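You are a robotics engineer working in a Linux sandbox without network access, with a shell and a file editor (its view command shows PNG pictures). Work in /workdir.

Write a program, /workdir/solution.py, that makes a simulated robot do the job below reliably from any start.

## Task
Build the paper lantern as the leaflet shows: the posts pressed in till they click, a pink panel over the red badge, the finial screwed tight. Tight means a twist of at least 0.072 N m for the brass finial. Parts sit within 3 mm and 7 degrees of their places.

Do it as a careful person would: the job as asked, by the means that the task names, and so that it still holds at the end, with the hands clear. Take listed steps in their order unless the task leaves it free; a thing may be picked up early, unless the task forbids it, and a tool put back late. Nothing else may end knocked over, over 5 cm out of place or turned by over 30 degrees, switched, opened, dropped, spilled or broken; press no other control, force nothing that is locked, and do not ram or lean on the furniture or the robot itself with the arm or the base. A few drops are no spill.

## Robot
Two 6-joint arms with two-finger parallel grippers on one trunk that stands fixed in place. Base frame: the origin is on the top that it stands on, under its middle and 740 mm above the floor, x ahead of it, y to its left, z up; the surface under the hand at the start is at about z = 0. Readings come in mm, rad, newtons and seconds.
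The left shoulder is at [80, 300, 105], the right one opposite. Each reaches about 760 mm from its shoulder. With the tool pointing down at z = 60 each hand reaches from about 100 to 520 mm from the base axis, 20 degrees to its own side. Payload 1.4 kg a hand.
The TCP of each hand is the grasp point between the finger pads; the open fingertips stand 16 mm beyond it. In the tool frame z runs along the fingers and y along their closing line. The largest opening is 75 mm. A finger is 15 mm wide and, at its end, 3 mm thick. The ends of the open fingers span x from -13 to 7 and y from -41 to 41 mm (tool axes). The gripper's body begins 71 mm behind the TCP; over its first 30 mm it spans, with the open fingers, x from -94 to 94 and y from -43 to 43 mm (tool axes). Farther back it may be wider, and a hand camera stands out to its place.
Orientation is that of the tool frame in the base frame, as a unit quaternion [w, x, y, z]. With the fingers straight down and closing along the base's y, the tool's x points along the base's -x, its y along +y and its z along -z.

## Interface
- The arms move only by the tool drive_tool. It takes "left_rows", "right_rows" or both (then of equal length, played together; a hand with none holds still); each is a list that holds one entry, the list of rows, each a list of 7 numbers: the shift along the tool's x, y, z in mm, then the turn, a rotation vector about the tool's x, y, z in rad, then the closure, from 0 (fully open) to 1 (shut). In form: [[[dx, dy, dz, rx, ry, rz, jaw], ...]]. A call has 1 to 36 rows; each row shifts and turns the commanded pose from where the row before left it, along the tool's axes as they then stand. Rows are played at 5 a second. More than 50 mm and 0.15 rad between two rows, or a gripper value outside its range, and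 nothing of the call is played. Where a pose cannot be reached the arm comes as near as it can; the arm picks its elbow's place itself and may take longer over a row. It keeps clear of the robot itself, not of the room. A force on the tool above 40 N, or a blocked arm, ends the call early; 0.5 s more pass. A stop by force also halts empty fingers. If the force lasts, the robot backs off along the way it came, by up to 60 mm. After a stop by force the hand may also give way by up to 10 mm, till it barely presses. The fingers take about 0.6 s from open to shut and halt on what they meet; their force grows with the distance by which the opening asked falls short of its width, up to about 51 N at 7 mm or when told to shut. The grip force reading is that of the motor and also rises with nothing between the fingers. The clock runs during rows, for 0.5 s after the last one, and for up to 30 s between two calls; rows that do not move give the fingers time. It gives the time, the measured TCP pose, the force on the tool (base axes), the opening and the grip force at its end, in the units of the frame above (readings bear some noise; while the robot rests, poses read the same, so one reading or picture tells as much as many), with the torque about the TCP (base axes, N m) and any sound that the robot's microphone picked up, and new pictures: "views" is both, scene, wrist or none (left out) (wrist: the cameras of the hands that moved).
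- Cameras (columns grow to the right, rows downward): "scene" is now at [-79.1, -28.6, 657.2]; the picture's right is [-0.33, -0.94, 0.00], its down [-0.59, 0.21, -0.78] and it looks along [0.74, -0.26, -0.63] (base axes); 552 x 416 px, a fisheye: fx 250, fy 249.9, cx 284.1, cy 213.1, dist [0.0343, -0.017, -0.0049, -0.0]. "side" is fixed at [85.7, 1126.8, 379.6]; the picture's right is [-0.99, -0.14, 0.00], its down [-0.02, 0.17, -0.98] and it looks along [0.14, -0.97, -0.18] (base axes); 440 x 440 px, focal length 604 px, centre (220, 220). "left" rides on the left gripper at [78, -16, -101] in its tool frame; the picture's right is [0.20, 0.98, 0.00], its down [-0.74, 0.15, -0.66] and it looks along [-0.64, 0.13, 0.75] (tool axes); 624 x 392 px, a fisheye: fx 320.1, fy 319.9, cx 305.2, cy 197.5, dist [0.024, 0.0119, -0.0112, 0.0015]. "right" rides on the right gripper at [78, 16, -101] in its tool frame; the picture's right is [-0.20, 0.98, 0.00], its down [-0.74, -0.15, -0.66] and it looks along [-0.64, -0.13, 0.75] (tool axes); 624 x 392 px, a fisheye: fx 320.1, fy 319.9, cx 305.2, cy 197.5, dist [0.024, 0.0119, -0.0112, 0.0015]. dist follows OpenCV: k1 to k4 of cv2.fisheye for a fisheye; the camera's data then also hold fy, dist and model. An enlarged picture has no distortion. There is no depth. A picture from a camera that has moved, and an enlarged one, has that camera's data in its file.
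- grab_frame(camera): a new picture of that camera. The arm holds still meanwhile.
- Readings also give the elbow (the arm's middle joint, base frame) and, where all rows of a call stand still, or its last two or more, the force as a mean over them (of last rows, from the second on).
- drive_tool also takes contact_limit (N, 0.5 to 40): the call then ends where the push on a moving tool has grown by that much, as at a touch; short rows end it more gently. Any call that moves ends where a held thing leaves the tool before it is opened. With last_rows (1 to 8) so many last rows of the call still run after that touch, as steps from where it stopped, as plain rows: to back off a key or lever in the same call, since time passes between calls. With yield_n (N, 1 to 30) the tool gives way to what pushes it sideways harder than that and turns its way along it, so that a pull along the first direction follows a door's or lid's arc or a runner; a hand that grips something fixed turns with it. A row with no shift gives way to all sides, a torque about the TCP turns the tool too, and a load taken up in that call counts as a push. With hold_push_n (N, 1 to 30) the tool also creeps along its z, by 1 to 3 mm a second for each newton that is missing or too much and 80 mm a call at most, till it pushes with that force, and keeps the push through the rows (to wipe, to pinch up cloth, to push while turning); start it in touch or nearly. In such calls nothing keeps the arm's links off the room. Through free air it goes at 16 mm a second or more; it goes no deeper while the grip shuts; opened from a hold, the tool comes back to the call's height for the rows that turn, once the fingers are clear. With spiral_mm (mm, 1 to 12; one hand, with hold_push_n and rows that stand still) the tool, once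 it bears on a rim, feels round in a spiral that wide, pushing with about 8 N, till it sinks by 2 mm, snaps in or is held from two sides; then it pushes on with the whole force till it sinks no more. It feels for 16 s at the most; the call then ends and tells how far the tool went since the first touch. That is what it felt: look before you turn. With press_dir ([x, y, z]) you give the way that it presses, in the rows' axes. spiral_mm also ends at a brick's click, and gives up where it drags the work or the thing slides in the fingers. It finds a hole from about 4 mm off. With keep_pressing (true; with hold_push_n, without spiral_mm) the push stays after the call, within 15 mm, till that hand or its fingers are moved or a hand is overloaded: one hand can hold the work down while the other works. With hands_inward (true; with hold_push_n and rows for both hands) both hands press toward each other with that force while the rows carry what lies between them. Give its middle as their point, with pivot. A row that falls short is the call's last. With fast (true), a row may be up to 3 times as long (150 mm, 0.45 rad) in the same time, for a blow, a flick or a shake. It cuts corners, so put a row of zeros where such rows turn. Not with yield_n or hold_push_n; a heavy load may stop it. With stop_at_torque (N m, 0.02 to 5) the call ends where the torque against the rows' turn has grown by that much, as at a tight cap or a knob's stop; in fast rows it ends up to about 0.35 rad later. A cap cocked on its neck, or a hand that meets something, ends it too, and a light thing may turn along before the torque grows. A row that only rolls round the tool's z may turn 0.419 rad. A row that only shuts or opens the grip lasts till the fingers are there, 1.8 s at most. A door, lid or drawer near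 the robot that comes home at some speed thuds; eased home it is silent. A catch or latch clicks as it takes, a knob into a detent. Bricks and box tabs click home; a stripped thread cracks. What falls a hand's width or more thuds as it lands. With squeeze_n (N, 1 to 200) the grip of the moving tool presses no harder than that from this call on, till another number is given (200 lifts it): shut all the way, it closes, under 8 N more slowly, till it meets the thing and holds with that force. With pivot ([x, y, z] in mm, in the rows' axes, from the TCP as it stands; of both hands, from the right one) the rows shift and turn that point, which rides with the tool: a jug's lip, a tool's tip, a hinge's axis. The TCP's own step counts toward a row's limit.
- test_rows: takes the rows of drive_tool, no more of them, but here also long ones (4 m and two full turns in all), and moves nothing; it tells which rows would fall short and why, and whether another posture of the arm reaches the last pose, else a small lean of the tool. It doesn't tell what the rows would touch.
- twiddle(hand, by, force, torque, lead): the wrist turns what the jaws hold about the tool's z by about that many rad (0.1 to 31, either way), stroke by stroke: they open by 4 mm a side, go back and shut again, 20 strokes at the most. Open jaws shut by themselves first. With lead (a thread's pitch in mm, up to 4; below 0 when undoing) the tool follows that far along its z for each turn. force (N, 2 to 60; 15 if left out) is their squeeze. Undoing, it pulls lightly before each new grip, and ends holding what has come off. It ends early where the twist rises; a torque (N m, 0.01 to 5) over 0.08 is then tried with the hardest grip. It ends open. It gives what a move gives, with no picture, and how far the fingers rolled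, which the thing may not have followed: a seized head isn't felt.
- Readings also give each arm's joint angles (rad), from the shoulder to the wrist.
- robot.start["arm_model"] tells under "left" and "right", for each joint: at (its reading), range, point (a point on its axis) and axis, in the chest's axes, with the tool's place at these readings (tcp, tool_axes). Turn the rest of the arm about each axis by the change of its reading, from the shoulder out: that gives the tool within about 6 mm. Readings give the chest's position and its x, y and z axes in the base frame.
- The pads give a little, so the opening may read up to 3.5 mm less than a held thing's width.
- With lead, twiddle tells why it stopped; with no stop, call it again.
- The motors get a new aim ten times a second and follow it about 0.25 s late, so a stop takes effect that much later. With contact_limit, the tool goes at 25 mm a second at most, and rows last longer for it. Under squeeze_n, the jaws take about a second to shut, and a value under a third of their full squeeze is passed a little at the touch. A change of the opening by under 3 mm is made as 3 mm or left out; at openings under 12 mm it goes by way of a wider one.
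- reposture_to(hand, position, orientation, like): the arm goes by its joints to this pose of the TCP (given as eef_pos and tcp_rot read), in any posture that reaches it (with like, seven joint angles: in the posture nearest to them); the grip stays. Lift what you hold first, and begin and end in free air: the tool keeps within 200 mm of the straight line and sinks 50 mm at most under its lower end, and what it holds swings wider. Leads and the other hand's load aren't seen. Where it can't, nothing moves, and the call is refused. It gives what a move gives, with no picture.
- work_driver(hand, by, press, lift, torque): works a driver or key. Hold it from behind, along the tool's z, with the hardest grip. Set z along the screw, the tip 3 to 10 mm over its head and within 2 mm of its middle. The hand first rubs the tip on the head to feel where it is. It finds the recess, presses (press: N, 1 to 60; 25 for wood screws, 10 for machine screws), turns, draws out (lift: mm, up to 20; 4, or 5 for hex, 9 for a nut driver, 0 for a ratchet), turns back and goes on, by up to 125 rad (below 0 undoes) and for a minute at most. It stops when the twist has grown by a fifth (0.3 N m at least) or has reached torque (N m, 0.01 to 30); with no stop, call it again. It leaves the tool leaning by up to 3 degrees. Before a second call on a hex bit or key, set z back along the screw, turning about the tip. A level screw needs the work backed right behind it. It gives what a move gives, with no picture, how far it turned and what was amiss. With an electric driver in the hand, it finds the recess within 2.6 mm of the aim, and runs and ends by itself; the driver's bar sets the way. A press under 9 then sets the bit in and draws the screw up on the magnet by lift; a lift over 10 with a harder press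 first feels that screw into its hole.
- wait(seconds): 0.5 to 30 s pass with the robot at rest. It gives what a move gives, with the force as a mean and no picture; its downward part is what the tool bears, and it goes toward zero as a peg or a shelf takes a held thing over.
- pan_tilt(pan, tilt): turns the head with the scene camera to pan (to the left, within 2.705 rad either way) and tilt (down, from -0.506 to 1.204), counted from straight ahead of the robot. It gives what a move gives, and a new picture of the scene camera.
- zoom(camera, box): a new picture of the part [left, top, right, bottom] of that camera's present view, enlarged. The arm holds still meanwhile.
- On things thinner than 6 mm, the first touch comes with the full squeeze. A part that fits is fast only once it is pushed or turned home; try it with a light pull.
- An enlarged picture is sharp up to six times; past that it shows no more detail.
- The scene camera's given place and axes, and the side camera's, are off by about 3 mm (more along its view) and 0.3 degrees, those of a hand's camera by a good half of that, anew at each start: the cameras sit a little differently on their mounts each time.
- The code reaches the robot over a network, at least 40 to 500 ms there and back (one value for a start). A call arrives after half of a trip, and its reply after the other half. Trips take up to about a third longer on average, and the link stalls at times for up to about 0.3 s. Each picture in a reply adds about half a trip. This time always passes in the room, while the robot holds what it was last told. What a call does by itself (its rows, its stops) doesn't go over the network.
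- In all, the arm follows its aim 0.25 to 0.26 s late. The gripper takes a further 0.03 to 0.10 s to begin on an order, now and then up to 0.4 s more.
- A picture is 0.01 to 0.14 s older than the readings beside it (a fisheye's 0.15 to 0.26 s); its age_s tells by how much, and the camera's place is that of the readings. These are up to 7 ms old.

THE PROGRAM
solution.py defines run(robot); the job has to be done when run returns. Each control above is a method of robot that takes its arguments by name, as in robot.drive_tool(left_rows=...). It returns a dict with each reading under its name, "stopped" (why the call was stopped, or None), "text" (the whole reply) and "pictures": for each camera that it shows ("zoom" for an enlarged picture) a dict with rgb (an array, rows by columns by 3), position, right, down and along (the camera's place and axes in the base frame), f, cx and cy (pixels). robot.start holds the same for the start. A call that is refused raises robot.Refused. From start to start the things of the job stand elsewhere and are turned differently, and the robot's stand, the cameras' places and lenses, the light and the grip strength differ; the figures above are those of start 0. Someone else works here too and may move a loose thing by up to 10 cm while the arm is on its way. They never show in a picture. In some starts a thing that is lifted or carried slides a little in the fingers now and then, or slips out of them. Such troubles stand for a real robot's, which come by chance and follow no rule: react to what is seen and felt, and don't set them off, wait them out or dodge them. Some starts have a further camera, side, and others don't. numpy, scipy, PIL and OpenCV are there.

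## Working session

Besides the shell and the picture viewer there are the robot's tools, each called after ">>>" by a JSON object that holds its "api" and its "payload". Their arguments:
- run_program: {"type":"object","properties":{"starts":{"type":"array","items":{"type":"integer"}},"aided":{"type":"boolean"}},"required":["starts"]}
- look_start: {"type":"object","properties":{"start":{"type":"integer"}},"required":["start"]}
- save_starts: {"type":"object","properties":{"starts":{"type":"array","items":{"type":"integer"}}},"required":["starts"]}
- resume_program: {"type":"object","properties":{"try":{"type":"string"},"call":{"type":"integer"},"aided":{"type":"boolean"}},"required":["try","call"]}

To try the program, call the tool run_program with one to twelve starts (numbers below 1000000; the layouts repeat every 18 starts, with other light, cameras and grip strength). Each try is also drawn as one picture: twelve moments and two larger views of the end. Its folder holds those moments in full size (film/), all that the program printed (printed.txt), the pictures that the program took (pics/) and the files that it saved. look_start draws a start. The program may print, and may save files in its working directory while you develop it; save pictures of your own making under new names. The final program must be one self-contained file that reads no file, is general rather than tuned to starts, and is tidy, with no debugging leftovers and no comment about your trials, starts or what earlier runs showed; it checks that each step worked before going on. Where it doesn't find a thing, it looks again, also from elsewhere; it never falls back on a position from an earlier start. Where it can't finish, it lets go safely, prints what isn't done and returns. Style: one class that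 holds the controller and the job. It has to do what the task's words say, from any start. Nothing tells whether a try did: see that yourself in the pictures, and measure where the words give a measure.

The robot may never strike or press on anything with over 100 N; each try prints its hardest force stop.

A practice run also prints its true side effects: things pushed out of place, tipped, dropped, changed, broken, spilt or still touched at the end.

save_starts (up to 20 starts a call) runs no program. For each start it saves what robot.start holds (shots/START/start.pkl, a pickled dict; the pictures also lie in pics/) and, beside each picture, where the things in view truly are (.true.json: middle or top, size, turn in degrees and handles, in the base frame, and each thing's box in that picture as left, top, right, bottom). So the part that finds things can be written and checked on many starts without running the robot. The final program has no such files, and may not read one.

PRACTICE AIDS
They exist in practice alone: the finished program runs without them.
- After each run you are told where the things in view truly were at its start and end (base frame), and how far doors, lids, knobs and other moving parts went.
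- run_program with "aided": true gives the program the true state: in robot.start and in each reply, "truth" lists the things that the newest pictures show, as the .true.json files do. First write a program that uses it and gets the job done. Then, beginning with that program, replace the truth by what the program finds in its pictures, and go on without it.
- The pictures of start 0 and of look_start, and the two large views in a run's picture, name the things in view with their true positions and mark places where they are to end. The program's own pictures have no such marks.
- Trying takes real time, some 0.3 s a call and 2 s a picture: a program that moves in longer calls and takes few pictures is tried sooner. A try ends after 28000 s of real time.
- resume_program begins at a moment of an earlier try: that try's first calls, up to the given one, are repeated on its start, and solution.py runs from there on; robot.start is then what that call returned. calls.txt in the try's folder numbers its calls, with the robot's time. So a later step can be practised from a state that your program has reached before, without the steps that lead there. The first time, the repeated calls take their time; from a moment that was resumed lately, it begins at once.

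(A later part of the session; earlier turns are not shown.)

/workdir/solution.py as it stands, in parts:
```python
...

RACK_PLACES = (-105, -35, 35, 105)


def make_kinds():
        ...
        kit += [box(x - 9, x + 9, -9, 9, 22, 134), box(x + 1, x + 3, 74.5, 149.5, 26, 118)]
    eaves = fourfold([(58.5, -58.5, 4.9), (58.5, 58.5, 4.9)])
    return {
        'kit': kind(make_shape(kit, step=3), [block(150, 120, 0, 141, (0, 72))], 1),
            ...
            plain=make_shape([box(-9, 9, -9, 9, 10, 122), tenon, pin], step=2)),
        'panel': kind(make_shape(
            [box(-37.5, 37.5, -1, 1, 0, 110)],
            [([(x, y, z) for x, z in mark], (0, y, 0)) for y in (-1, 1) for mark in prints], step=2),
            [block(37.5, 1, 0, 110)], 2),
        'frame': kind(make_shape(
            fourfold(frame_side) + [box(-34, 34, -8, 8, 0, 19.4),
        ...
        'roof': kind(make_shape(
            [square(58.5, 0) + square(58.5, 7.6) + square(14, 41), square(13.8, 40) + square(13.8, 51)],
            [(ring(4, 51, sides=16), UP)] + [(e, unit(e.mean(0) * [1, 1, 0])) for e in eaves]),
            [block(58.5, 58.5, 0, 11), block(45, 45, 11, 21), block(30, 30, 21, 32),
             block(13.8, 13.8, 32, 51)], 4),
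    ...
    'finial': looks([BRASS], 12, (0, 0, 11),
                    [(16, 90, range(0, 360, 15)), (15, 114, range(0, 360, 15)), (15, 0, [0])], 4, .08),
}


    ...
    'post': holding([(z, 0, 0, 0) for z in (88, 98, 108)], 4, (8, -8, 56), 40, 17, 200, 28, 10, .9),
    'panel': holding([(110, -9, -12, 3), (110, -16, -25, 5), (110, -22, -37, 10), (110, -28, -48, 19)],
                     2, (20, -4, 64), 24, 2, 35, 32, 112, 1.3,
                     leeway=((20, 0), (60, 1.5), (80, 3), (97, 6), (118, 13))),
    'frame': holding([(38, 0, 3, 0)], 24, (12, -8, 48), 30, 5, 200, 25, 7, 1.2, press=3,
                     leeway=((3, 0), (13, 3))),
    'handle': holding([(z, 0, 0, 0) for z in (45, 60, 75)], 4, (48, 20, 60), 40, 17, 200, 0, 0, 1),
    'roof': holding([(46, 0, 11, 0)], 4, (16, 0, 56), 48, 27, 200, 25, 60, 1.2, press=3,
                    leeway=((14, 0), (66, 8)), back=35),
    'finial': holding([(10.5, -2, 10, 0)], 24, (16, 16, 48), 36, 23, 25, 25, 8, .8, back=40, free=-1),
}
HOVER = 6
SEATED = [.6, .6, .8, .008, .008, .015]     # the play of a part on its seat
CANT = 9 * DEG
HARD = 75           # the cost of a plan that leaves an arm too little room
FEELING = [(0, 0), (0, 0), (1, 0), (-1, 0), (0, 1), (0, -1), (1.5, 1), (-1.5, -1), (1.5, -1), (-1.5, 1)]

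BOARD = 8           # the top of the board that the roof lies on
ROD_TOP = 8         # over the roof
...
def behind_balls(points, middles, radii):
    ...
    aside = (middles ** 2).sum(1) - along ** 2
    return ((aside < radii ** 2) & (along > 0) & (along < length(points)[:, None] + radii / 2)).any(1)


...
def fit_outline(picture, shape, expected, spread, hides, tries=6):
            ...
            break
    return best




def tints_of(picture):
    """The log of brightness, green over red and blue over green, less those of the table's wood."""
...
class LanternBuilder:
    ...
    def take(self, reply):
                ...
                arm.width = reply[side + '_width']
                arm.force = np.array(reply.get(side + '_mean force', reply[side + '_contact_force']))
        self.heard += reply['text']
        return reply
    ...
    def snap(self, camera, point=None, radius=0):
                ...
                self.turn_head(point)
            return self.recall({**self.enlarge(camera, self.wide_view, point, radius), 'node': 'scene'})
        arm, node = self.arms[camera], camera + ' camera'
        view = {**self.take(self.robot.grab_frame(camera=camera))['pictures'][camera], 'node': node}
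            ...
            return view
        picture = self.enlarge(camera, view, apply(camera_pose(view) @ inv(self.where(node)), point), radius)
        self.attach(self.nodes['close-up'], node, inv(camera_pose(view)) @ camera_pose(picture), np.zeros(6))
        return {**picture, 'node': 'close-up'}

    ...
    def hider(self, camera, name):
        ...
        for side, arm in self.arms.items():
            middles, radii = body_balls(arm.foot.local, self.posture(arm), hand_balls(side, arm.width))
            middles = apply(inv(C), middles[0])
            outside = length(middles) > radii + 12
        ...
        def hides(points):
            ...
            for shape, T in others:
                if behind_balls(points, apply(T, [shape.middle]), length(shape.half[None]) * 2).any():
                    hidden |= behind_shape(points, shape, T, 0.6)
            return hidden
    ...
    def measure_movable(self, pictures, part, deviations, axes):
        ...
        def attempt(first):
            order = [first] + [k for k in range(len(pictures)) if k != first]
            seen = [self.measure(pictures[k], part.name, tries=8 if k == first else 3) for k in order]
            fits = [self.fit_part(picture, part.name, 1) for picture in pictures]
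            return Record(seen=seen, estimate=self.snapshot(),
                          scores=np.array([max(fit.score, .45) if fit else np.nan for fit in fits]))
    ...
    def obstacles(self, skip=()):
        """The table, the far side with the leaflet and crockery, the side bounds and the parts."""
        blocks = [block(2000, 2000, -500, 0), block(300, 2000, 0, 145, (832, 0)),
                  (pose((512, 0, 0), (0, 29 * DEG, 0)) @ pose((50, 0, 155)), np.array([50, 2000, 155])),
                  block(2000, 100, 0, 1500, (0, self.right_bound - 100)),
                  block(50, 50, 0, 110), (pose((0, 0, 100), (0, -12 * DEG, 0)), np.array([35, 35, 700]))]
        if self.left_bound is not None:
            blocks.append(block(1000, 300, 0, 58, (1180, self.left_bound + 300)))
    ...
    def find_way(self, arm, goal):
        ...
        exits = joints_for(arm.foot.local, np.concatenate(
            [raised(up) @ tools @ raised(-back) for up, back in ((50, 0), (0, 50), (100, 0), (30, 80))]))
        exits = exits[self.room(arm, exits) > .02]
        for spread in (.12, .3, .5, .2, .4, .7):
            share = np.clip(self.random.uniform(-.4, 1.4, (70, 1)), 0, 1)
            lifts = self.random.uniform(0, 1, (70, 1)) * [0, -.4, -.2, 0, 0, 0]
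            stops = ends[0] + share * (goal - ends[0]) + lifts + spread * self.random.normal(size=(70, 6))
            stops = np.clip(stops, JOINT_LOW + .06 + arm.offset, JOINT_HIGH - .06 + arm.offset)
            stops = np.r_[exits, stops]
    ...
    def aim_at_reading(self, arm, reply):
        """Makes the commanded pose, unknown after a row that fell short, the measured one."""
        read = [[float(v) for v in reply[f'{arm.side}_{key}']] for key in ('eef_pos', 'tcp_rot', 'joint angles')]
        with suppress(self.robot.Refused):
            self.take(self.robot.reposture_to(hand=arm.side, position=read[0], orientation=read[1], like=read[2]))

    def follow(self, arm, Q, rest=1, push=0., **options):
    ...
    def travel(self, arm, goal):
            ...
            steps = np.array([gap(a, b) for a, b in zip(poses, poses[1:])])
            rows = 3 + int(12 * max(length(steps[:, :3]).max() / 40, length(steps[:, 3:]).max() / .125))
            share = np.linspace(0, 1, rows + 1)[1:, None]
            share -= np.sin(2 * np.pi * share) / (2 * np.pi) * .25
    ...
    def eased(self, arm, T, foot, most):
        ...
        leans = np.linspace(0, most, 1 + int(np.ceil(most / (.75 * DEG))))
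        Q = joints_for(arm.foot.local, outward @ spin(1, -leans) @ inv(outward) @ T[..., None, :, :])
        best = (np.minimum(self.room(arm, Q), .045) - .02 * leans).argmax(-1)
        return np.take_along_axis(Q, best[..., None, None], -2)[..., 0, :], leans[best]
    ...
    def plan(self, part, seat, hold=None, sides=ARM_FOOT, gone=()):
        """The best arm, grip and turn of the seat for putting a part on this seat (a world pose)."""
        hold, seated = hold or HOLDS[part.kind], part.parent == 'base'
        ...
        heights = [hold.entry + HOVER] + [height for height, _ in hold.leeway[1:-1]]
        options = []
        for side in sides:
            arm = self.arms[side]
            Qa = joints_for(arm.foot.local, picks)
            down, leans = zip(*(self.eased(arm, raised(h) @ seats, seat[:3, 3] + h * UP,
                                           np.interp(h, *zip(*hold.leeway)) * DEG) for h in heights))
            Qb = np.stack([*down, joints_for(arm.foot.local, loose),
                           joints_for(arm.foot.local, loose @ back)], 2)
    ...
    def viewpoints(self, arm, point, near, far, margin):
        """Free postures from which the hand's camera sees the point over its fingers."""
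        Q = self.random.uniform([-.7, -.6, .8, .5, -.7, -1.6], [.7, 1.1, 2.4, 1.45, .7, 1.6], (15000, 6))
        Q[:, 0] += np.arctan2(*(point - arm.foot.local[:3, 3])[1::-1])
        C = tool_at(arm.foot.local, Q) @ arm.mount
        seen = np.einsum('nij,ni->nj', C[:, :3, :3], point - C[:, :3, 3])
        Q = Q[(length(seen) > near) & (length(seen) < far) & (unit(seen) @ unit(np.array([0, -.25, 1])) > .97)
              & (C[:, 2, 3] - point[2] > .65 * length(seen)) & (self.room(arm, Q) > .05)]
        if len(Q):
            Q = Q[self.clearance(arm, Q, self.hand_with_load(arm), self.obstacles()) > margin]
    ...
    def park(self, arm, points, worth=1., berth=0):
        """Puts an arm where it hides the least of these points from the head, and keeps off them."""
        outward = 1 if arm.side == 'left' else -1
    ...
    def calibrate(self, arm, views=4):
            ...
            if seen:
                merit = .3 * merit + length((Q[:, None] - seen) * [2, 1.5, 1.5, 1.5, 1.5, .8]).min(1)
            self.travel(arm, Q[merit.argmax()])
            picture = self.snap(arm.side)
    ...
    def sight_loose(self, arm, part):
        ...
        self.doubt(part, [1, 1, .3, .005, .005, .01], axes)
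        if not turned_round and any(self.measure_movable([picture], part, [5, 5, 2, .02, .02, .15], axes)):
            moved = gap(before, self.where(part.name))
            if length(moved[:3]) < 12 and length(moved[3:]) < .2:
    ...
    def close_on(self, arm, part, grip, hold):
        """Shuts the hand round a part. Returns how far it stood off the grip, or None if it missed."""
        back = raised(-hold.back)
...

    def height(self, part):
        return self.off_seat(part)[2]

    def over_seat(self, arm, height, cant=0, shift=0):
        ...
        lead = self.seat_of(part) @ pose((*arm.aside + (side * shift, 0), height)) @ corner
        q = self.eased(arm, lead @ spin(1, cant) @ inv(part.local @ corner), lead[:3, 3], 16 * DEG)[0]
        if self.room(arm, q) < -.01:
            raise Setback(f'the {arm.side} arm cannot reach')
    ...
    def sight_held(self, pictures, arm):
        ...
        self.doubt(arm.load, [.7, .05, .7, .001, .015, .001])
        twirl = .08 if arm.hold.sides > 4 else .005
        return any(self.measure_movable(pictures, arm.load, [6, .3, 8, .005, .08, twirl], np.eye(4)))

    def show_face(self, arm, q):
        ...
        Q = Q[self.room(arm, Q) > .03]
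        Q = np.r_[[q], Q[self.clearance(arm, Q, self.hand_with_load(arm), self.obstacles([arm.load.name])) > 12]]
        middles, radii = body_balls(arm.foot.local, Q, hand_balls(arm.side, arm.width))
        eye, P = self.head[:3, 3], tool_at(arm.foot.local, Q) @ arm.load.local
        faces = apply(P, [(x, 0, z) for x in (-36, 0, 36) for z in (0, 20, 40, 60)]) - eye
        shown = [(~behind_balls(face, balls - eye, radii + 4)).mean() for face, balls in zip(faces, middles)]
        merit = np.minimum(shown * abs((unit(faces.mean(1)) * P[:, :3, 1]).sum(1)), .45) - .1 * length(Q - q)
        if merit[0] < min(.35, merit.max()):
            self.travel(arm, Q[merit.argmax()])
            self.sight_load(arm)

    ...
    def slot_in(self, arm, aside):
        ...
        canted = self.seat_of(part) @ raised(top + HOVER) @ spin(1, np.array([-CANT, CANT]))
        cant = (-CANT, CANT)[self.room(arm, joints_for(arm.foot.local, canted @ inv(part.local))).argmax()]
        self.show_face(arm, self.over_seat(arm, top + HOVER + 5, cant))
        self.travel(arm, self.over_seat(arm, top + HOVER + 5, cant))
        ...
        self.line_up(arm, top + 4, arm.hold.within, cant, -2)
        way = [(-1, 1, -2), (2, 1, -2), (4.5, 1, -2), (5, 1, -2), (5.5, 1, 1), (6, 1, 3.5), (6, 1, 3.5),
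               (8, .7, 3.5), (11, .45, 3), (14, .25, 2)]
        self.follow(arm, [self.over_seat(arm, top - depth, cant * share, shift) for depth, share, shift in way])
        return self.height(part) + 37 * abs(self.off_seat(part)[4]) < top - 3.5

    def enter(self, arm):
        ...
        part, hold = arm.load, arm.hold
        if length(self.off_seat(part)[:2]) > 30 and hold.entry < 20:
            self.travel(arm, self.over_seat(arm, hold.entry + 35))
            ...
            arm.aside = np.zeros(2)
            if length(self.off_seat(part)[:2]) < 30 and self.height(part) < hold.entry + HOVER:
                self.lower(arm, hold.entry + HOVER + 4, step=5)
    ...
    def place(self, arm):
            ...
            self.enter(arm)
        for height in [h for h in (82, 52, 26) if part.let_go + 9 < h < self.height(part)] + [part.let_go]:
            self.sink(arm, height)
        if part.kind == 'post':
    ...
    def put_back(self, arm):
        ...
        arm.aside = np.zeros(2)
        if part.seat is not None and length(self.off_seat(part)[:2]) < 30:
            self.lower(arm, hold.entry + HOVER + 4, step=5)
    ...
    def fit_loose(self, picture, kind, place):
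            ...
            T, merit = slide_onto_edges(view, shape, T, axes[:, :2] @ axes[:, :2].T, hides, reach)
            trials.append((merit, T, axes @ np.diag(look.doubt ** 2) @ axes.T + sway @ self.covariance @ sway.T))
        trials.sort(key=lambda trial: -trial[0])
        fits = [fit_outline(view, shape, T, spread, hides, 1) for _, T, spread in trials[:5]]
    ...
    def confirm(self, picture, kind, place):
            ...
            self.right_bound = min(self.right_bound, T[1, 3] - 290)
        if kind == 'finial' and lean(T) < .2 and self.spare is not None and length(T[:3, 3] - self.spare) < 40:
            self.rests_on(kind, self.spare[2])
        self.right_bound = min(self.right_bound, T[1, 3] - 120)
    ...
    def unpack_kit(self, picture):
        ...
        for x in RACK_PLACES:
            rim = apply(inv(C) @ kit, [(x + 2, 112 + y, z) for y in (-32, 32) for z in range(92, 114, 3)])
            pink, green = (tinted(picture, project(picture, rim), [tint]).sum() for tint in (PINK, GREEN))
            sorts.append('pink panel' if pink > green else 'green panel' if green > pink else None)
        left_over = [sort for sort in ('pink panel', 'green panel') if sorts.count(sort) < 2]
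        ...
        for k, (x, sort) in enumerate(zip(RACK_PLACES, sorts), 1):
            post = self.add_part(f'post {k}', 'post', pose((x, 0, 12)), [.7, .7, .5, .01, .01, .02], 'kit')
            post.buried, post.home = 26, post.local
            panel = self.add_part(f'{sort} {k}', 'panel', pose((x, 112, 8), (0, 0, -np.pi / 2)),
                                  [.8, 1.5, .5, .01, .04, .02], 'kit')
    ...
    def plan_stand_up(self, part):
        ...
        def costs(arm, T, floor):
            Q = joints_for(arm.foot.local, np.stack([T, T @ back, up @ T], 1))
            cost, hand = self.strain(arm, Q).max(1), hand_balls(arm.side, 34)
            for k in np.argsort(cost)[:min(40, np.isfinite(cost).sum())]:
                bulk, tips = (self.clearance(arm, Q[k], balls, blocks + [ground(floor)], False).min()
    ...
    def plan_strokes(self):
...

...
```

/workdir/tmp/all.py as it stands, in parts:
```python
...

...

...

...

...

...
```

```bash
cd /workdir && cp -r src old/src_033 && cat tmp/ed.py && cat > tmp/e24.py <<'E'
exec(open('/workdir/tmp/ed.py').read())
F='c_parts'
sub(F,"""    eaves = fourfold([(58.5, -58.5, 4.9), (58.5, 58.5, 4.9)])
""","""    printed = [([(x, y, z) for x, z in mark], (0, y, 0)) for y in (-1, 1) for mark in prints]
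    eaves = fourfold([(58.5, -58.5, 4.9), (58.5, 58.5, 4.9)])
""")
sub(F,"""        'panel': kind(make_shape(
            [box(-37.5, 37.5, -1, 1, 0, 110)],
            [([(x, y, z) for x, z in mark], (0, y, 0)) for y in (-1, 1) for mark in prints], step=2),
            [block(37.5, 1, 0, 110)], 2),
""","""        'panel': kind(make_shape(
            [box(-37.5, 37.5, -1, 1, 0, 110)], printed, step=2),
            [block(37.5, 1, 0, 110)], 2),
""")
sub(F,"""            [square(58.5, 0) + square(58.5, 7.6) + square(14, 41), square(13.8, 40) + square(13.8, 51)],
""","""            [square(58.5, 0) + square(58.5, 7.6) + square(14, 41),
             square(13.8, 40) + square(13.8, 51)],
""")
sub(F,"""                    [(16, 90, range(0, 360, 15)), (15, 114, range(0, 360, 15)), (15, 0, [0])], 4, .08),
""","""                    [(16, 90, range(0, 360, 15)), (15, 114, range(0, 360, 15)), (15, 0, [0])],
                    4, .08),
""")
sub(F,"""    'panel': holding([(110, -9, -12, 3), (110, -16, -25, 5), (110, -22, -37, 10), (110, -28, -48, 19)],
                     2, (20, -4, 64), 24, 2, 35, 32, 112, 1.3,
""","""    'panel': holding([(110, -9, -12, 3), (110, -16, -25, 5), (110, -22, -37, 10),
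                      (110, -28, -48, 19)], 2, (20, -4, 64), 24, 2, 35, 32, 112, 1.3,
""")
sub(F,"""25, 25, 8, .8, back=40, free=-1),
""","""25, 25, 8, .8,
                      back=40, free=-1),
""")
sub(F,"""    'handle': holding([(z, 0, 0, 0) for z in (45, 60, 75)], 4, (48, 20, 60), 40, 17, 200, 0, 0, 1),
""","")
sub(F,"""}
HOVER = 6
""","""}
HANDLE = holding([(z, 0, 0, 0) for z in (45, 60, 75)], 4, (48, 20, 60), 40, 17, 200, 0, 0, 1)
HOVER = 6           # how far over its opening a part waits
""")
sub(F,"""CANT = 9 * DEG
""","""CANT = 9 * DEG      # of a panel as it enters its grooves
""")
sub(F,"""FEELING = [(0, 0), (0, 0), (1, 0), (-1, 0), (0, 1), (0, -1), (1.5, 1), (-1.5, -1), (1.5, -1), (-1.5, 1)]
""","""FEELING = [(0, 0), (0, 0), (1, 0), (-1, 0), (0, 1), (0, -1),
           (1.5, 1), (-1.5, -1), (1.5, -1), (-1.5, 1)]
""")
F='d_vision'
sub(F,"""    return ((aside < radii ** 2) & (along > 0) & (along < length(points)[:, None] + radii / 2)).any(1)
""","""    before = (along > 0) & (along < length(points)[:, None] + radii / 2)
    return (before & (aside < radii ** 2)).any(1)
""")
sub(F,"""    return best




def tints_of""","""    return best


# ---------------------------------------------------------------- colours in pictures

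def tints_of""")
F='e_core'
sub(F,"""                arm.force = np.array(reply.get(side + '_mean force', reply[side + '_contact_force']))
""","""                force = reply[side + '_contact_force']
                arm.force = np.array(reply.get(side + '_mean force', force))
""")
F='f_see'
sub(F,"""            return self.recall({**self.enlarge(camera, self.wide_view, point, radius), 'node': 'scene'})
""","""            picture = self.enlarge(camera, self.wide_view, point, radius)
            return self.recall({**picture, 'node': 'scene'})
""")
sub(F,"""        picture = self.enlarge(camera, view, apply(camera_pose(view) @ inv(self.where(node)), point), radius)
        self.attach(self.nodes['close-up'], node, inv(camera_pose(view)) @ camera_pose(picture), np.zeros(6))
""","""        C = camera_pose(view)
        picture = self.enlarge(camera, view, apply(C @ inv(self.where(node)), point), radius)
        self.attach(self.nodes['close-up'], node, inv(C) @ camera_pose(picture), np.zeros(6))
""")
sub(F,"""            middles, radii = body_balls(arm.foot.local, self.posture(arm), hand_balls(side, arm.width))
""","""            hand = hand_balls(side, arm.width)
            middles, radii = body_balls(arm.foot.local, self.posture(arm), hand)
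""")
sub(F,"""                if behind_balls(points, apply(T, [shape.middle]), length(shape.half[None]) * 2).any():
""","""                bounds = apply(T, [shape.middle]), length(shape.half[None]) * 2
                if behind_balls(points, *bounds).any():
""")
sub(F,"""            seen = [self.measure(pictures[k], part.name, tries=8 if k == first else 3) for k in order]
""","""            seen = [self.measure(pictures[k], part.name, tries=8 if k == first else 3)
                    for k in order]
""")
F='g_move'
sub(F,"""        blocks = [block(2000, 2000, -500, 0), block(300, 2000, 0, 145, (832, 0)),
                  (pose((512, 0, 0), (0, 29 * DEG, 0)) @ pose((50, 0, 155)), np.array([50, 2000, 155])),
                  block(2000, 100, 0, 1500, (0, self.right_bound - 100)),
                  block(50, 50, 0, 110), (pose((0, 0, 100), (0, -12 * DEG, 0)), np.array([35, 35, 700]))]
""","""        blocks = [*SURROUNDINGS, block(2000, 100, 0, 1500, (0, self.right_bound - 100))]
""")
sub(F,'''"""The table, the far side with the leaflet and crockery, the side bounds and the parts."""''','''"""The boxes to keep clear of: the surroundings, the bounds at the sides, the parts."""''')
sub('c_parts',"""RACK_PLACES = (-105, -35, 35, 105)
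""","""SURROUNDINGS = [
    block(2000, 2000, -500, 0),                                     # the table
    block(300, 2000, 0, 145, (832, 0)),                             # its far side, with crockery
    (pose((512, 0, 0), (0, 29 * DEG, 0)) @ pose((50, 0, 155)),      # and the leaning leaflet
     np.array([50, 2000, 155])),
    block(50, 50, 0, 110),                                          # the trunk
    (pose((0, 0, 100), (0, -12 * DEG, 0)), np.array([35, 35, 700])),
]
RACK_PLACES = (-105, -35, 35, 105)
""")
sub(F,"""            [raised(up) @ tools @ raised(-back) for up, back in ((50, 0), (0, 50), (100, 0), (30, 80))]))
""","""            [raised(up) @ tools @ raised(-back)
             for up, back in ((50, 0), (0, 50), (100, 0), (30, 80))]))
""")
sub(F,"""            stops = ends[0] + share * (goal - ends[0]) + lifts + spread * self.random.normal(size=(70, 6))
""","""            scatter = spread * self.random.normal(size=(70, 6))
            stops = ends[0] + share * (goal - ends[0]) + lifts + scatter
""")
sub(F,"""        read = [[float(v) for v in reply[f'{arm.side}_{key}']] for key in ('eef_pos', 'tcp_rot', 'joint angles')]
        with suppress(self.robot.Refused):
            self.take(self.robot.reposture_to(hand=arm.side, position=read[0], orientation=read[1], like=read[2]))
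""","""        keys = {'position': 'eef_pos', 'orientation': 'tcp_rot', 'like': 'joint angles'}
        read = {name: [*map(float, reply[f'{arm.side}_{key}'])] for name, key in keys.items()}
        with suppress(self.robot.Refused):
            self.take(self.robot.reposture_to(hand=arm.side, **read))
""")
sub(F,"""            rows = 3 + int(12 * max(length(steps[:, :3]).max() / 40, length(steps[:, 3:]).max() / .125))
""","""            rows = 3 + int(12 * (length(steps.reshape(-1, 2, 3)) / [40, .125]).max())
""")
F='h_plan'
sub(F,"""        Q = joints_for(arm.foot.local, outward @ spin(1, -leans) @ inv(outward) @ T[..., None, :, :])
""","""        leant = outward @ spin(1, -leans) @ inv(outward) @ T[..., None, :, :]
        Q = joints_for(arm.foot.local, leant)
""")
sub(F,'''"""The best arm, grip and turn of the seat for putting a part on this seat (a world pose)."""''','''"""The best arm, grip and turn of the seat for putting a part on a seat (a world pose)."""''')
sub(F,"""        options = []
        for side in sides:""","""        leeways = np.interp(heights, *zip(*hold.leeway)) * DEG
        options = []
        for side in sides:""")
sub(F,"""            down, leans = zip(*(self.eased(arm, raised(h) @ seats, seat[:3, 3] + h * UP,
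                                           np.interp(h, *zip(*hold.leeway)) * DEG) for h in heights))
""","""            down, leans = zip(*(self.eased(arm, raised(h) @ seats, seat[:3, 3] + h * UP, leeway)
                                for h, leeway in zip(heights, leeways)))
""")
F='i_hand'
sub(F,"""        Q = self.random.uniform([-.7, -.6, .8, .5, -.7, -1.6], [.7, 1.1, 2.4, 1.45, .7, 1.6], (15000, 6))
""","""        low, high = [-.7, -.6, .8, .5, -.7, -1.6], [.7, 1.1, 2.4, 1.45, .7, 1.6]
        Q = self.random.uniform(low, high, (15000, 6))
""")
sub(F,"""        Q = Q[(length(seen) > near) & (length(seen) < far) & (unit(seen) @ unit(np.array([0, -.25, 1])) > .97)
              & (C[:, 2, 3] - point[2] > .65 * length(seen)) & (self.room(arm, Q) > .05)]
""","""        ahead = unit(seen) @ unit(np.array([0, -.25, 1])) > .97
        above = C[:, 2, 3] - point[2] > .65 * length(seen)
        in_range = (length(seen) > near) & (length(seen) < far)
        Q = Q[ahead & above & in_range & (self.room(arm, Q) > .05)]
""")
sub(F,'''"""Puts an arm where it hides the least of these points from the head, and keeps off them."""''','''"""Puts an arm where it hides the least of these points from the head, a berth off them."""''')
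sub(F,"""                merit = .3 * merit + length((Q[:, None] - seen) * [2, 1.5, 1.5, 1.5, 1.5, .8]).min(1)
""","""                novelty = length((Q[:, None] - seen) * [2, 1.5, 1.5, 1.5, 1.5, .8]).min(1)
                merit = .3 * merit + novelty
""")
F='j_place'
sub(F,"""        if not turned_round and any(self.measure_movable([picture], part, [5, 5, 2, .02, .02, .15], axes)):
""","""        stray = [5, 5, 2, .02, .02, .15]
        if not turned_round and any(self.measure_movable([picture], part, stray, axes)):
""")
sub(F,'''"""Shuts the hand round a part. Returns how far it stood off the grip, or None if it missed."""''','''"""Shuts the hand round a part. Returns how far it is off the grip, or None if it missed."""''')
sub(F,"""        q = self.eased(arm, lead @ spin(1, cant) @ inv(part.local @ corner), lead[:3, 3], 16 * DEG)[0]
""","""        T = lead @ spin(1, cant) @ inv(part.local @ corner)
        q = self.eased(arm, T, lead[:3, 3], 16 * DEG)[0]
""")
sub(F,"""        twirl = .08 if arm.hold.sides > 4 else .005
        return any(self.measure_movable(pictures, arm.load, [6, .3, 8, .005, .08, twirl], np.eye(4)))
""","""        slide = [6, .3, 8, .005, .08, .08 if arm.hold.sides > 4 else .005]
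        return any(self.measure_movable(pictures, arm.load, slide, np.eye(4)))
""")
sub(F,"""        Q = np.r_[[q], Q[self.clearance(arm, Q, self.hand_with_load(arm), self.obstacles([arm.load.name])) > 12]]
""","""        free = self.clearance(arm, Q, self.hand_with_load(arm), self.obstacles([arm.load.name]))
        Q = np.r_[[q], Q[free > 12]]
""")
sub(F,"""        shown = [(~behind_balls(face, balls - eye, radii + 4)).mean() for face, balls in zip(faces, middles)]
        merit = np.minimum(shown * abs((unit(faces.mean(1)) * P[:, :3, 1]).sum(1)), .45) - .1 * length(Q - q)
""","""        shown = [(~behind_balls(face, balls - eye, radii + 4)).mean()
                 for face, balls in zip(faces, middles)]
        facing = abs((unit(faces.mean(1)) * P[:, :3, 1]).sum(1))
        merit = np.minimum(shown * facing, .45) - .1 * length(Q - q)
""")
sub(F,"""        cant = (-CANT, CANT)[self.room(arm, joints_for(arm.foot.local, canted @ inv(part.local))).argmax()]
""","""        room = self.room(arm, joints_for(arm.foot.local, canted @ inv(part.local)))
        cant = (-CANT, CANT)[room.argmax()]
""")
sub(F,"""        way = [(-1, 1, -2), (2, 1, -2), (4.5, 1, -2), (5, 1, -2), (5.5, 1, 1), (6, 1, 3.5), (6, 1, 3.5),
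               (8, .7, 3.5), (11, .45, 3), (14, .25, 2)]
        self.follow(arm, [self.over_seat(arm, top - depth, cant * share, shift) for depth, share, shift in way])
""","""        way = [(-1, 1, -2), (2, 1, -2), (4.5, 1, -2), (5, 1, -2), (5.5, 1, 1), (6, 1, 3.5),
               (6, 1, 3.5), (8, .7, 3.5), (11, .45, 3), (14, .25, 2)]
        self.follow(arm, [self.over_seat(arm, top - depth, cant * share, shift)
                          for depth, share, shift in way])
""")
sub(F,"""        for height in [h for h in (82, 52, 26) if part.let_go + 9 < h < self.height(part)] + [part.let_go]:
""","""        stages = [height for height in (82, 52, 26) if part.let_go + 9 < height < self.height(part)]
        for height in stages + [part.let_go]:
""")
F='k_find'
sub(F,"""            trials.append((merit, T, axes @ np.diag(look.doubt ** 2) @ axes.T + sway @ self.covariance @ sway.T))
""","""            spread = axes @ np.diag(look.doubt ** 2) @ axes.T + sway @ self.covariance @ sway.T
            trials.append((merit, T, spread))
""")
sub(F,"""        if kind == 'finial' and lean(T) < .2 and self.spare is not None and length(T[:3, 3] - self.spare) < 40:
""","""        at_spare = self.spare is not None and length(T[:3, 3] - self.spare) < 40
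        if kind == 'finial' and lean(T) < .2 and at_spare:
""")
sub(F,"""            rim = apply(inv(C) @ kit, [(x + 2, 112 + y, z) for y in (-32, 32) for z in range(92, 114, 3)])
            pink, green = (tinted(picture, project(picture, rim), [tint]).sum() for tint in (PINK, GREEN))
""","""            rim = [(x + 2, 112 + y, z) for y in (-32, 32) for z in range(92, 114, 3)]
            pixels = project(picture, apply(inv(C) @ kit, rim))
            pink, green = (tinted(picture, pixels, [tint]).sum() for tint in (PINK, GREEN))
""")
sub(F,"""            post = self.add_part(f'post {k}', 'post', pose((x, 0, 12)), [.7, .7, .5, .01, .01, .02], 'kit')
""","""            post = self.add_part(f'post {k}', 'post', pose((x, 0, 12)),
                                 [.7, .7, .5, .01, .01, .02], 'kit')
""")
F='l_finial'
sub(F,"""            cost, hand = self.strain(arm, Q).max(1), hand_balls(arm.side, 34)
""","""            cost, hand = self.strain(arm, Q).max(1), hand_balls(arm.side, 34)
            around = blocks + [ground(floor)]
""")
sub(F,"self.clearance(arm, Q[k], balls, blocks + [ground(floor)], False).min()","self.clearance(arm, Q[k], balls, around, False).min()")
sub(F,"""                    easy[easy] = self.clearance(arm, Q[easy], hand_balls(arm.side, 40), blocks, False) > 8
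""","""                    hand = hand_balls(arm.side, 40)
                    easy[easy] = self.clearance(arm, Q[easy], hand, blocks, False) > 8
""")
sub(F,"""        turn = strokes.headings[0] - heading(self.where('base')) - np.arctan2(grip[1, 2], grip[0, 2])
        part.seat = pose(apply(inv(self.where('base')), self.on_rod(0)), (0, 0, turn))
""","""        base = self.where('base')
        turn = strokes.headings[0] - heading(base) - np.arctan2(grip[1, 2], grip[0, 2])
        part.seat = pose(apply(inv(base), self.on_rod(0)), (0, 0, turn))
""")
sub(F,"""        arm = strokes.arm
        try:
            self.follow(arm, self.round_rod(strokes, strokes.headings, height - 2), stop_at_torque=.09)
""","""        arm, Q = strokes.arm, self.round_rod(strokes, strokes.headings, height - 2)
        try:
            self.follow(arm, Q, stop_at_torque=.09)
""")
sub(F,'''"""Takes the next step with the finial: stands it up, takes it, sets it on or screws it down."""''','''"""The next step with the finial: stand it up, take it, set it on or screw it down."""''')
sub(F,"""            self.attach(part, 'base', part.seat @ raised(self.height(part)), [.3, .3, .5, .01, .01, .02])
""","""            on_top = part.seat @ raised(self.height(part))
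            self.attach(part, 'base', on_top, [.3, .3, .5, .01, .01, .02])
""")
F='l_shift'
sub(F,"""                worst = max(worst, min(np.diag(np.roll(costs, k, 1)).max() for k in range(len(costs))))
""","""                pairings = [np.diag(np.roll(costs, k, 1)).max() for k in range(len(costs))]
                worst = max(worst, min(pairings))
""")
sub(F,"""        blocks = self.obstacles(own)[1:] + [block(70, 70, 0, 100, T[:2, 3]) for T in ARM_FOOT.values()]
""","""        feet = [block(70, 70, 0, 100, T[:2, 3]) for T in ARM_FOOT.values()]
        blocks = self.obstacles(own)[1:] + feet
""")
sub(F,"""                goal, effort = here @ pose(shift, (0, 0, angle * DEG)), .1 * length(shift) + .2 * abs(angle)
""","""                goal = here @ pose(shift, (0, 0, angle * DEG))
                effort = .1 * length(shift) + .2 * abs(angle)
""")
sub(F,"goal @ post.local, HOLDS['handle'])","goal @ post.local, HANDLE)")
sub(F,"plan.grip, HOLDS['handle'])","plan.grip, HANDLE)")
sub(F,"""        self.sight_lantern([self.snap('scene', self.middle('base') + 50 * UP, 140), self.snap(arm.side)])
""","""        middle = self.middle('base') + 50 * UP
        self.sight_lantern([self.snap('scene', middle, 140), self.snap(arm.side)])
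""")
F='m_job'
sub(F,"""            if part.parent is None and part.seat is not None and length(self.off_seat(part)[:2]) < 10:
""","""            if part.parent is None and self.near_seat(part, 10):
""")
F='j_place'
sub(F,"""    def height(self, part):
""","""    def near_seat(self, part, within):
        return part.seat is not None and length(self.off_seat(part)[:2]) < within

    def height(self, part):
""")
sub(F,"if length(self.off_seat(part)[:2]) > 30 and hold.entry < 20:","if not self.near_seat(part, 30) and hold.entry < 20:")
sub(F,"if length(self.off_seat(part)[:2]) < 30 and self.height(part) < hold.entry + HOVER:","if self.near_seat(part, 30) and self.height(part) < hold.entry + HOVER:")
sub(F,"if part.seat is not None and length(self.off_seat(part)[:2]) < 30:","if self.near_seat(part, 30):")
E
python tmp/e24.py && ./build.sh && awk 'length>100{print FILENAME":"FNR": "$0}' src/*.py; python -m pyflakes solution.py 2>&1 | head
```

```text
def sub(p,a,b):
    p='/workdir/'+p;s=open(p).read();assert s.count(a)==1,(p,s.count(a),a);open(p,'w').write(s.replace(a,b))
def cut(p,a,b,new):
    """replace from marker a up to (not including) marker b (None = end)"""
    p='/workdir/'+p;s=open(p).read();i=s.index(a);j=s.index(b,i) if b else len(s);open(p,'w').write(s[:i]+new+s[j:])
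python3.13: No module named pyflakesTraceback (most recent call last):
  File "/workdir/tmp/e24.py", line 3, in <module>
    sub(F,"""    eaves = fourfold([(58.5, -58.5, 4.9), (58.5, 58.5, 4.9)])
    ~~~^^^^^^^^^^^^^^^^^^^^^^^^^^^^^^^^^^^^^^^^^^^^^^^^^^^^^^^^^^^^^^^^^^^
    ""","""    printed = [([(x, y, z) for x, z in mark], (0, y, 0)) for y in (-1, 1) for mark in prints]
    ^^^^^^^^^^^^^^^^^^^^^^^^^^^^^^^^^^^^^^^^^^^^^^^^^^^^^^^^^^^^^^^^^^^^^^^^^^^^^^^^^^^^^^^^^^^^^^^^^^^^
        eaves = fourfold([(58.5, -58.5, 4.9), (58.5, 58.5, 4.9)])
        ^^^^^^^^^^^^^^^^^^^^^^^^^^^^^^^^^^^^^^^^^^^^^^^^^^^^^^^^^
    """)
    ^^^^
  File "<string>", line 2, in sub
FileNotFoundError: [Errno 2] No such file or directory: '/workdir/c_parts'
```

```bash
cd /workdir && cat > tmp/ed.py <<'E'
def path(p):return '/workdir/'+(p if '.' in p else 'src/'+p+'.py')
def sub(p,a,b):
    p=path(p);s=open(p).read();assert s.count(a)==1,(p,s.count(a),a);open(p,'w').write(s.replace(a,b))
def cut(p,a,b,new):
    """replace from marker a up to (not including) marker b (None = end)"""
    p=path(p);s=open(p).read();i=s.index(a);j=s.index(b,i) if b else len(s);open(p,'w').write(s[:i]+new+s[j:])
E
python tmp/e24.py && ./build.sh && awk 'length>100{print FILENAME":"FNR": "$0}' src/*.py; grep -n "handle" src/*.py devlib.py feas.py
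```

```text
src/c_parts.py:194:    """How a kind of part is handled.
```

```bash
cd /workdir && cat > tmp/e25.py <<'E'
exec(open('/workdir/tmp/ed.py').read())
F='j_place'
cut(F,"    def sits_well(self","    def place(self",'''    def sits_well(self, part, pictures, expected=True):
        """Whether a part sits well in its place, or None if it is not there.

        An expected part counts as there unless a picture speaks against it.
        """
        self.sight_lantern(pictures)
        seen = self.measure_movable(pictures, part, [2, 2, 6, .05, .05, .05], part.seat)
        if not any(seen) and (False in seen or not expected):
            return None
        off = gap(part.seat, part.local)
        return length([*off[:2], max(off[2], 0)]) < 2.8 and length(off[3:]) < 6 * DEG

    def unseat(self, part):
        self.attach(part, None, self.where(part.name), [1, 1, 1, .01, .01, .02])

    def check_seat(self, arm, part):
        """Looks at a part that has been let go; in doubt, again with the arm out of the way."""
        place = self.middle(part.name)
        if self.sits_well(part, (self.snap('scene', place, 125), self.snap(arm.side))):
            return
        self.attach(part, 'base', part.seat, SEATED)
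        self.make_way(self.other(arm), 'base')
        well = self.sits_well(part, [self.snap('scene', place, 125)])
        if well is None:
            self.lose(part)
            raise Setback(f'the {part.name} is not in its place')
        if not well:
            self.unseat(part)
            raise Setback(f'the {part.name} sits badly')

''')
F='k_find'
cut(F,"    def find_again(self","    def peer_at(self",'''    def find_on_seat(self, part):
        """Tells if a part that was lost over its seat has come down on it."""
        for arm in self.arms.values():
            self.make_way(arm, 'base')
        self.parts[part.name] = part
        self.attach(part, 'base', part.seat, SEATED)
        well = None
        try:
            picture = self.snap('scene', self.middle(part.name), 125)
            well = self.sits_well(part, [picture], expected=False)
        finally:
            if well is None:
                self.lose(part)
        if well is not None and part.kind != 'finial' and (not well or part.kind == 'post'):
            self.unseat(part)
        return well is not None

    def find_again(self, part, near):
        """Looks for a lost part: on its seat, over the table or where it stood on the board."""
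        if 'base' in self.parts and self.near_seat(part, 30) and self.find_on_seat(part):
            return
        if part.kind in LOOKS:
            return self.find([part.kind], near)
        sort, home = part.sort, self.where('kit') @ part.home
        for arm in self.arms.values():
            self.park(arm, apply(home, self.kinds[part.kind].balls[:, :3]))
        self.add_part(part.name, part.kind, part.home, [2, 2, 1, .02, .04, .03], 'kit')
        part.sort, part.buried = sort, 28
        if not self.look('scene', [part.name], 110)[0]:
            del self.parts[part.name]
            raise Setback(f'cannot find the {part.name}', weight=4)

''')
F='g_move'
sub(F,"""        commands, last = [], self.posture(arm)
""","""        if np.isnan(Q).any():
            raise Setback(f'the {arm.side} arm cannot reach')
        commands, last = [], self.posture(arm)
""")
F='m_job'
sub(F,"""            except Setback as setback:
                print(setback)
                setbacks += setback.weight
""","""            except (Setback, self.robot.Refused) as setback:
                print(setback)
                setbacks += getattr(setback, 'weight', 1)
""")
cut(F,"    def stand_clear(self",None,'''    def stand_clear(self, arm):
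        """Sets down what the hand still holds and takes it away from the lantern."""
        if arm.load:
            self.put_back(arm)
        if arm.hold:
            self.draw_back(arm)
        if 'base' in self.parts:
            self.make_way(self.other(arm), 'base')

    def run(self):
        try:
            self.build()
            print('The lantern is built.')
        except Exception as trouble:
            left = [f'{len(self.open_seats(sort))} x {sort}' for sort, _ in STEPS
                    if self.open_seats(sort)]
            print(f'Giving up: {trouble}. Not done:', ', '.join(left + ['the finial']))
        for arm in self.arms.values():
            try:
                self.stand_clear(arm)
            except (Setback, self.robot.Refused) as setback:
                print(f'The {arm.side} hand is not clear: {setback}')
''')
E
python tmp/e25.py && cat >> devlib.py <<'E'
def _build(s):
    try:LanternBuilder.build(s)
    except Exception:say(traceback.format_exc());raise
Dev.build=_build
E
./build.sh full.py; cat sm.py
```

```text
import sys,glob,re
for d in sorted(glob.glob(f'/workdir/runs/{sys.argv[1]}_*')):
    try:T=open(d+'/log.txt').read()
    except Exception:continue
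    print('==',d.split('/')[-1])
    cur=None;n={}
    for l in T.split('\n'):
        m=re.search(r'=== place (.*)',l)
        if m:cur=m.group(1)
        if ' lined ' in l and cur:n[cur]=n.get(cur,0)+1
        if 'placed' in l:cur=None
        if any(k in l for k in('MOVED','PRINT','SHIFT','thud','crack','Traceback')) and 'calls' not in l and 'is built' not in l:print('  ',l[:150])
    print('   retries',{k:v for k,v in n.items() if v>1},'strokes',T.count('STROKE'),'feel',' '.join(re.findall(r'FEEL (\S+ \S+)',T)).replace('28 ','').replace('0 0','0'),'| placed max',max([max(abs(float(x)) for x in m.split()) for m in re.findall(r'placed .*? (\S+ \S+ \S+) \|',T)] or [0]))
```

```bash
cd /workdir && cat > tmp/e26.py <<'E'
exec(open('/workdir/tmp/ed.py').read())
F='j_place'
sub(F,"        base, frame = self.parts['base'], self.parts['frame']\n","        base = self.parts['base']\n")
sub(F,"""        if frame.parent == 'base':
            for picture in pictures:""","""        for frame in self.seated('frame'):
            for picture in pictures:""")
E
python tmp/e26.py && ./build.sh full.py && sed -i "s/('MOVED','PRINT'/('PRINT'/" sm.py
```

```text
(no output)
```

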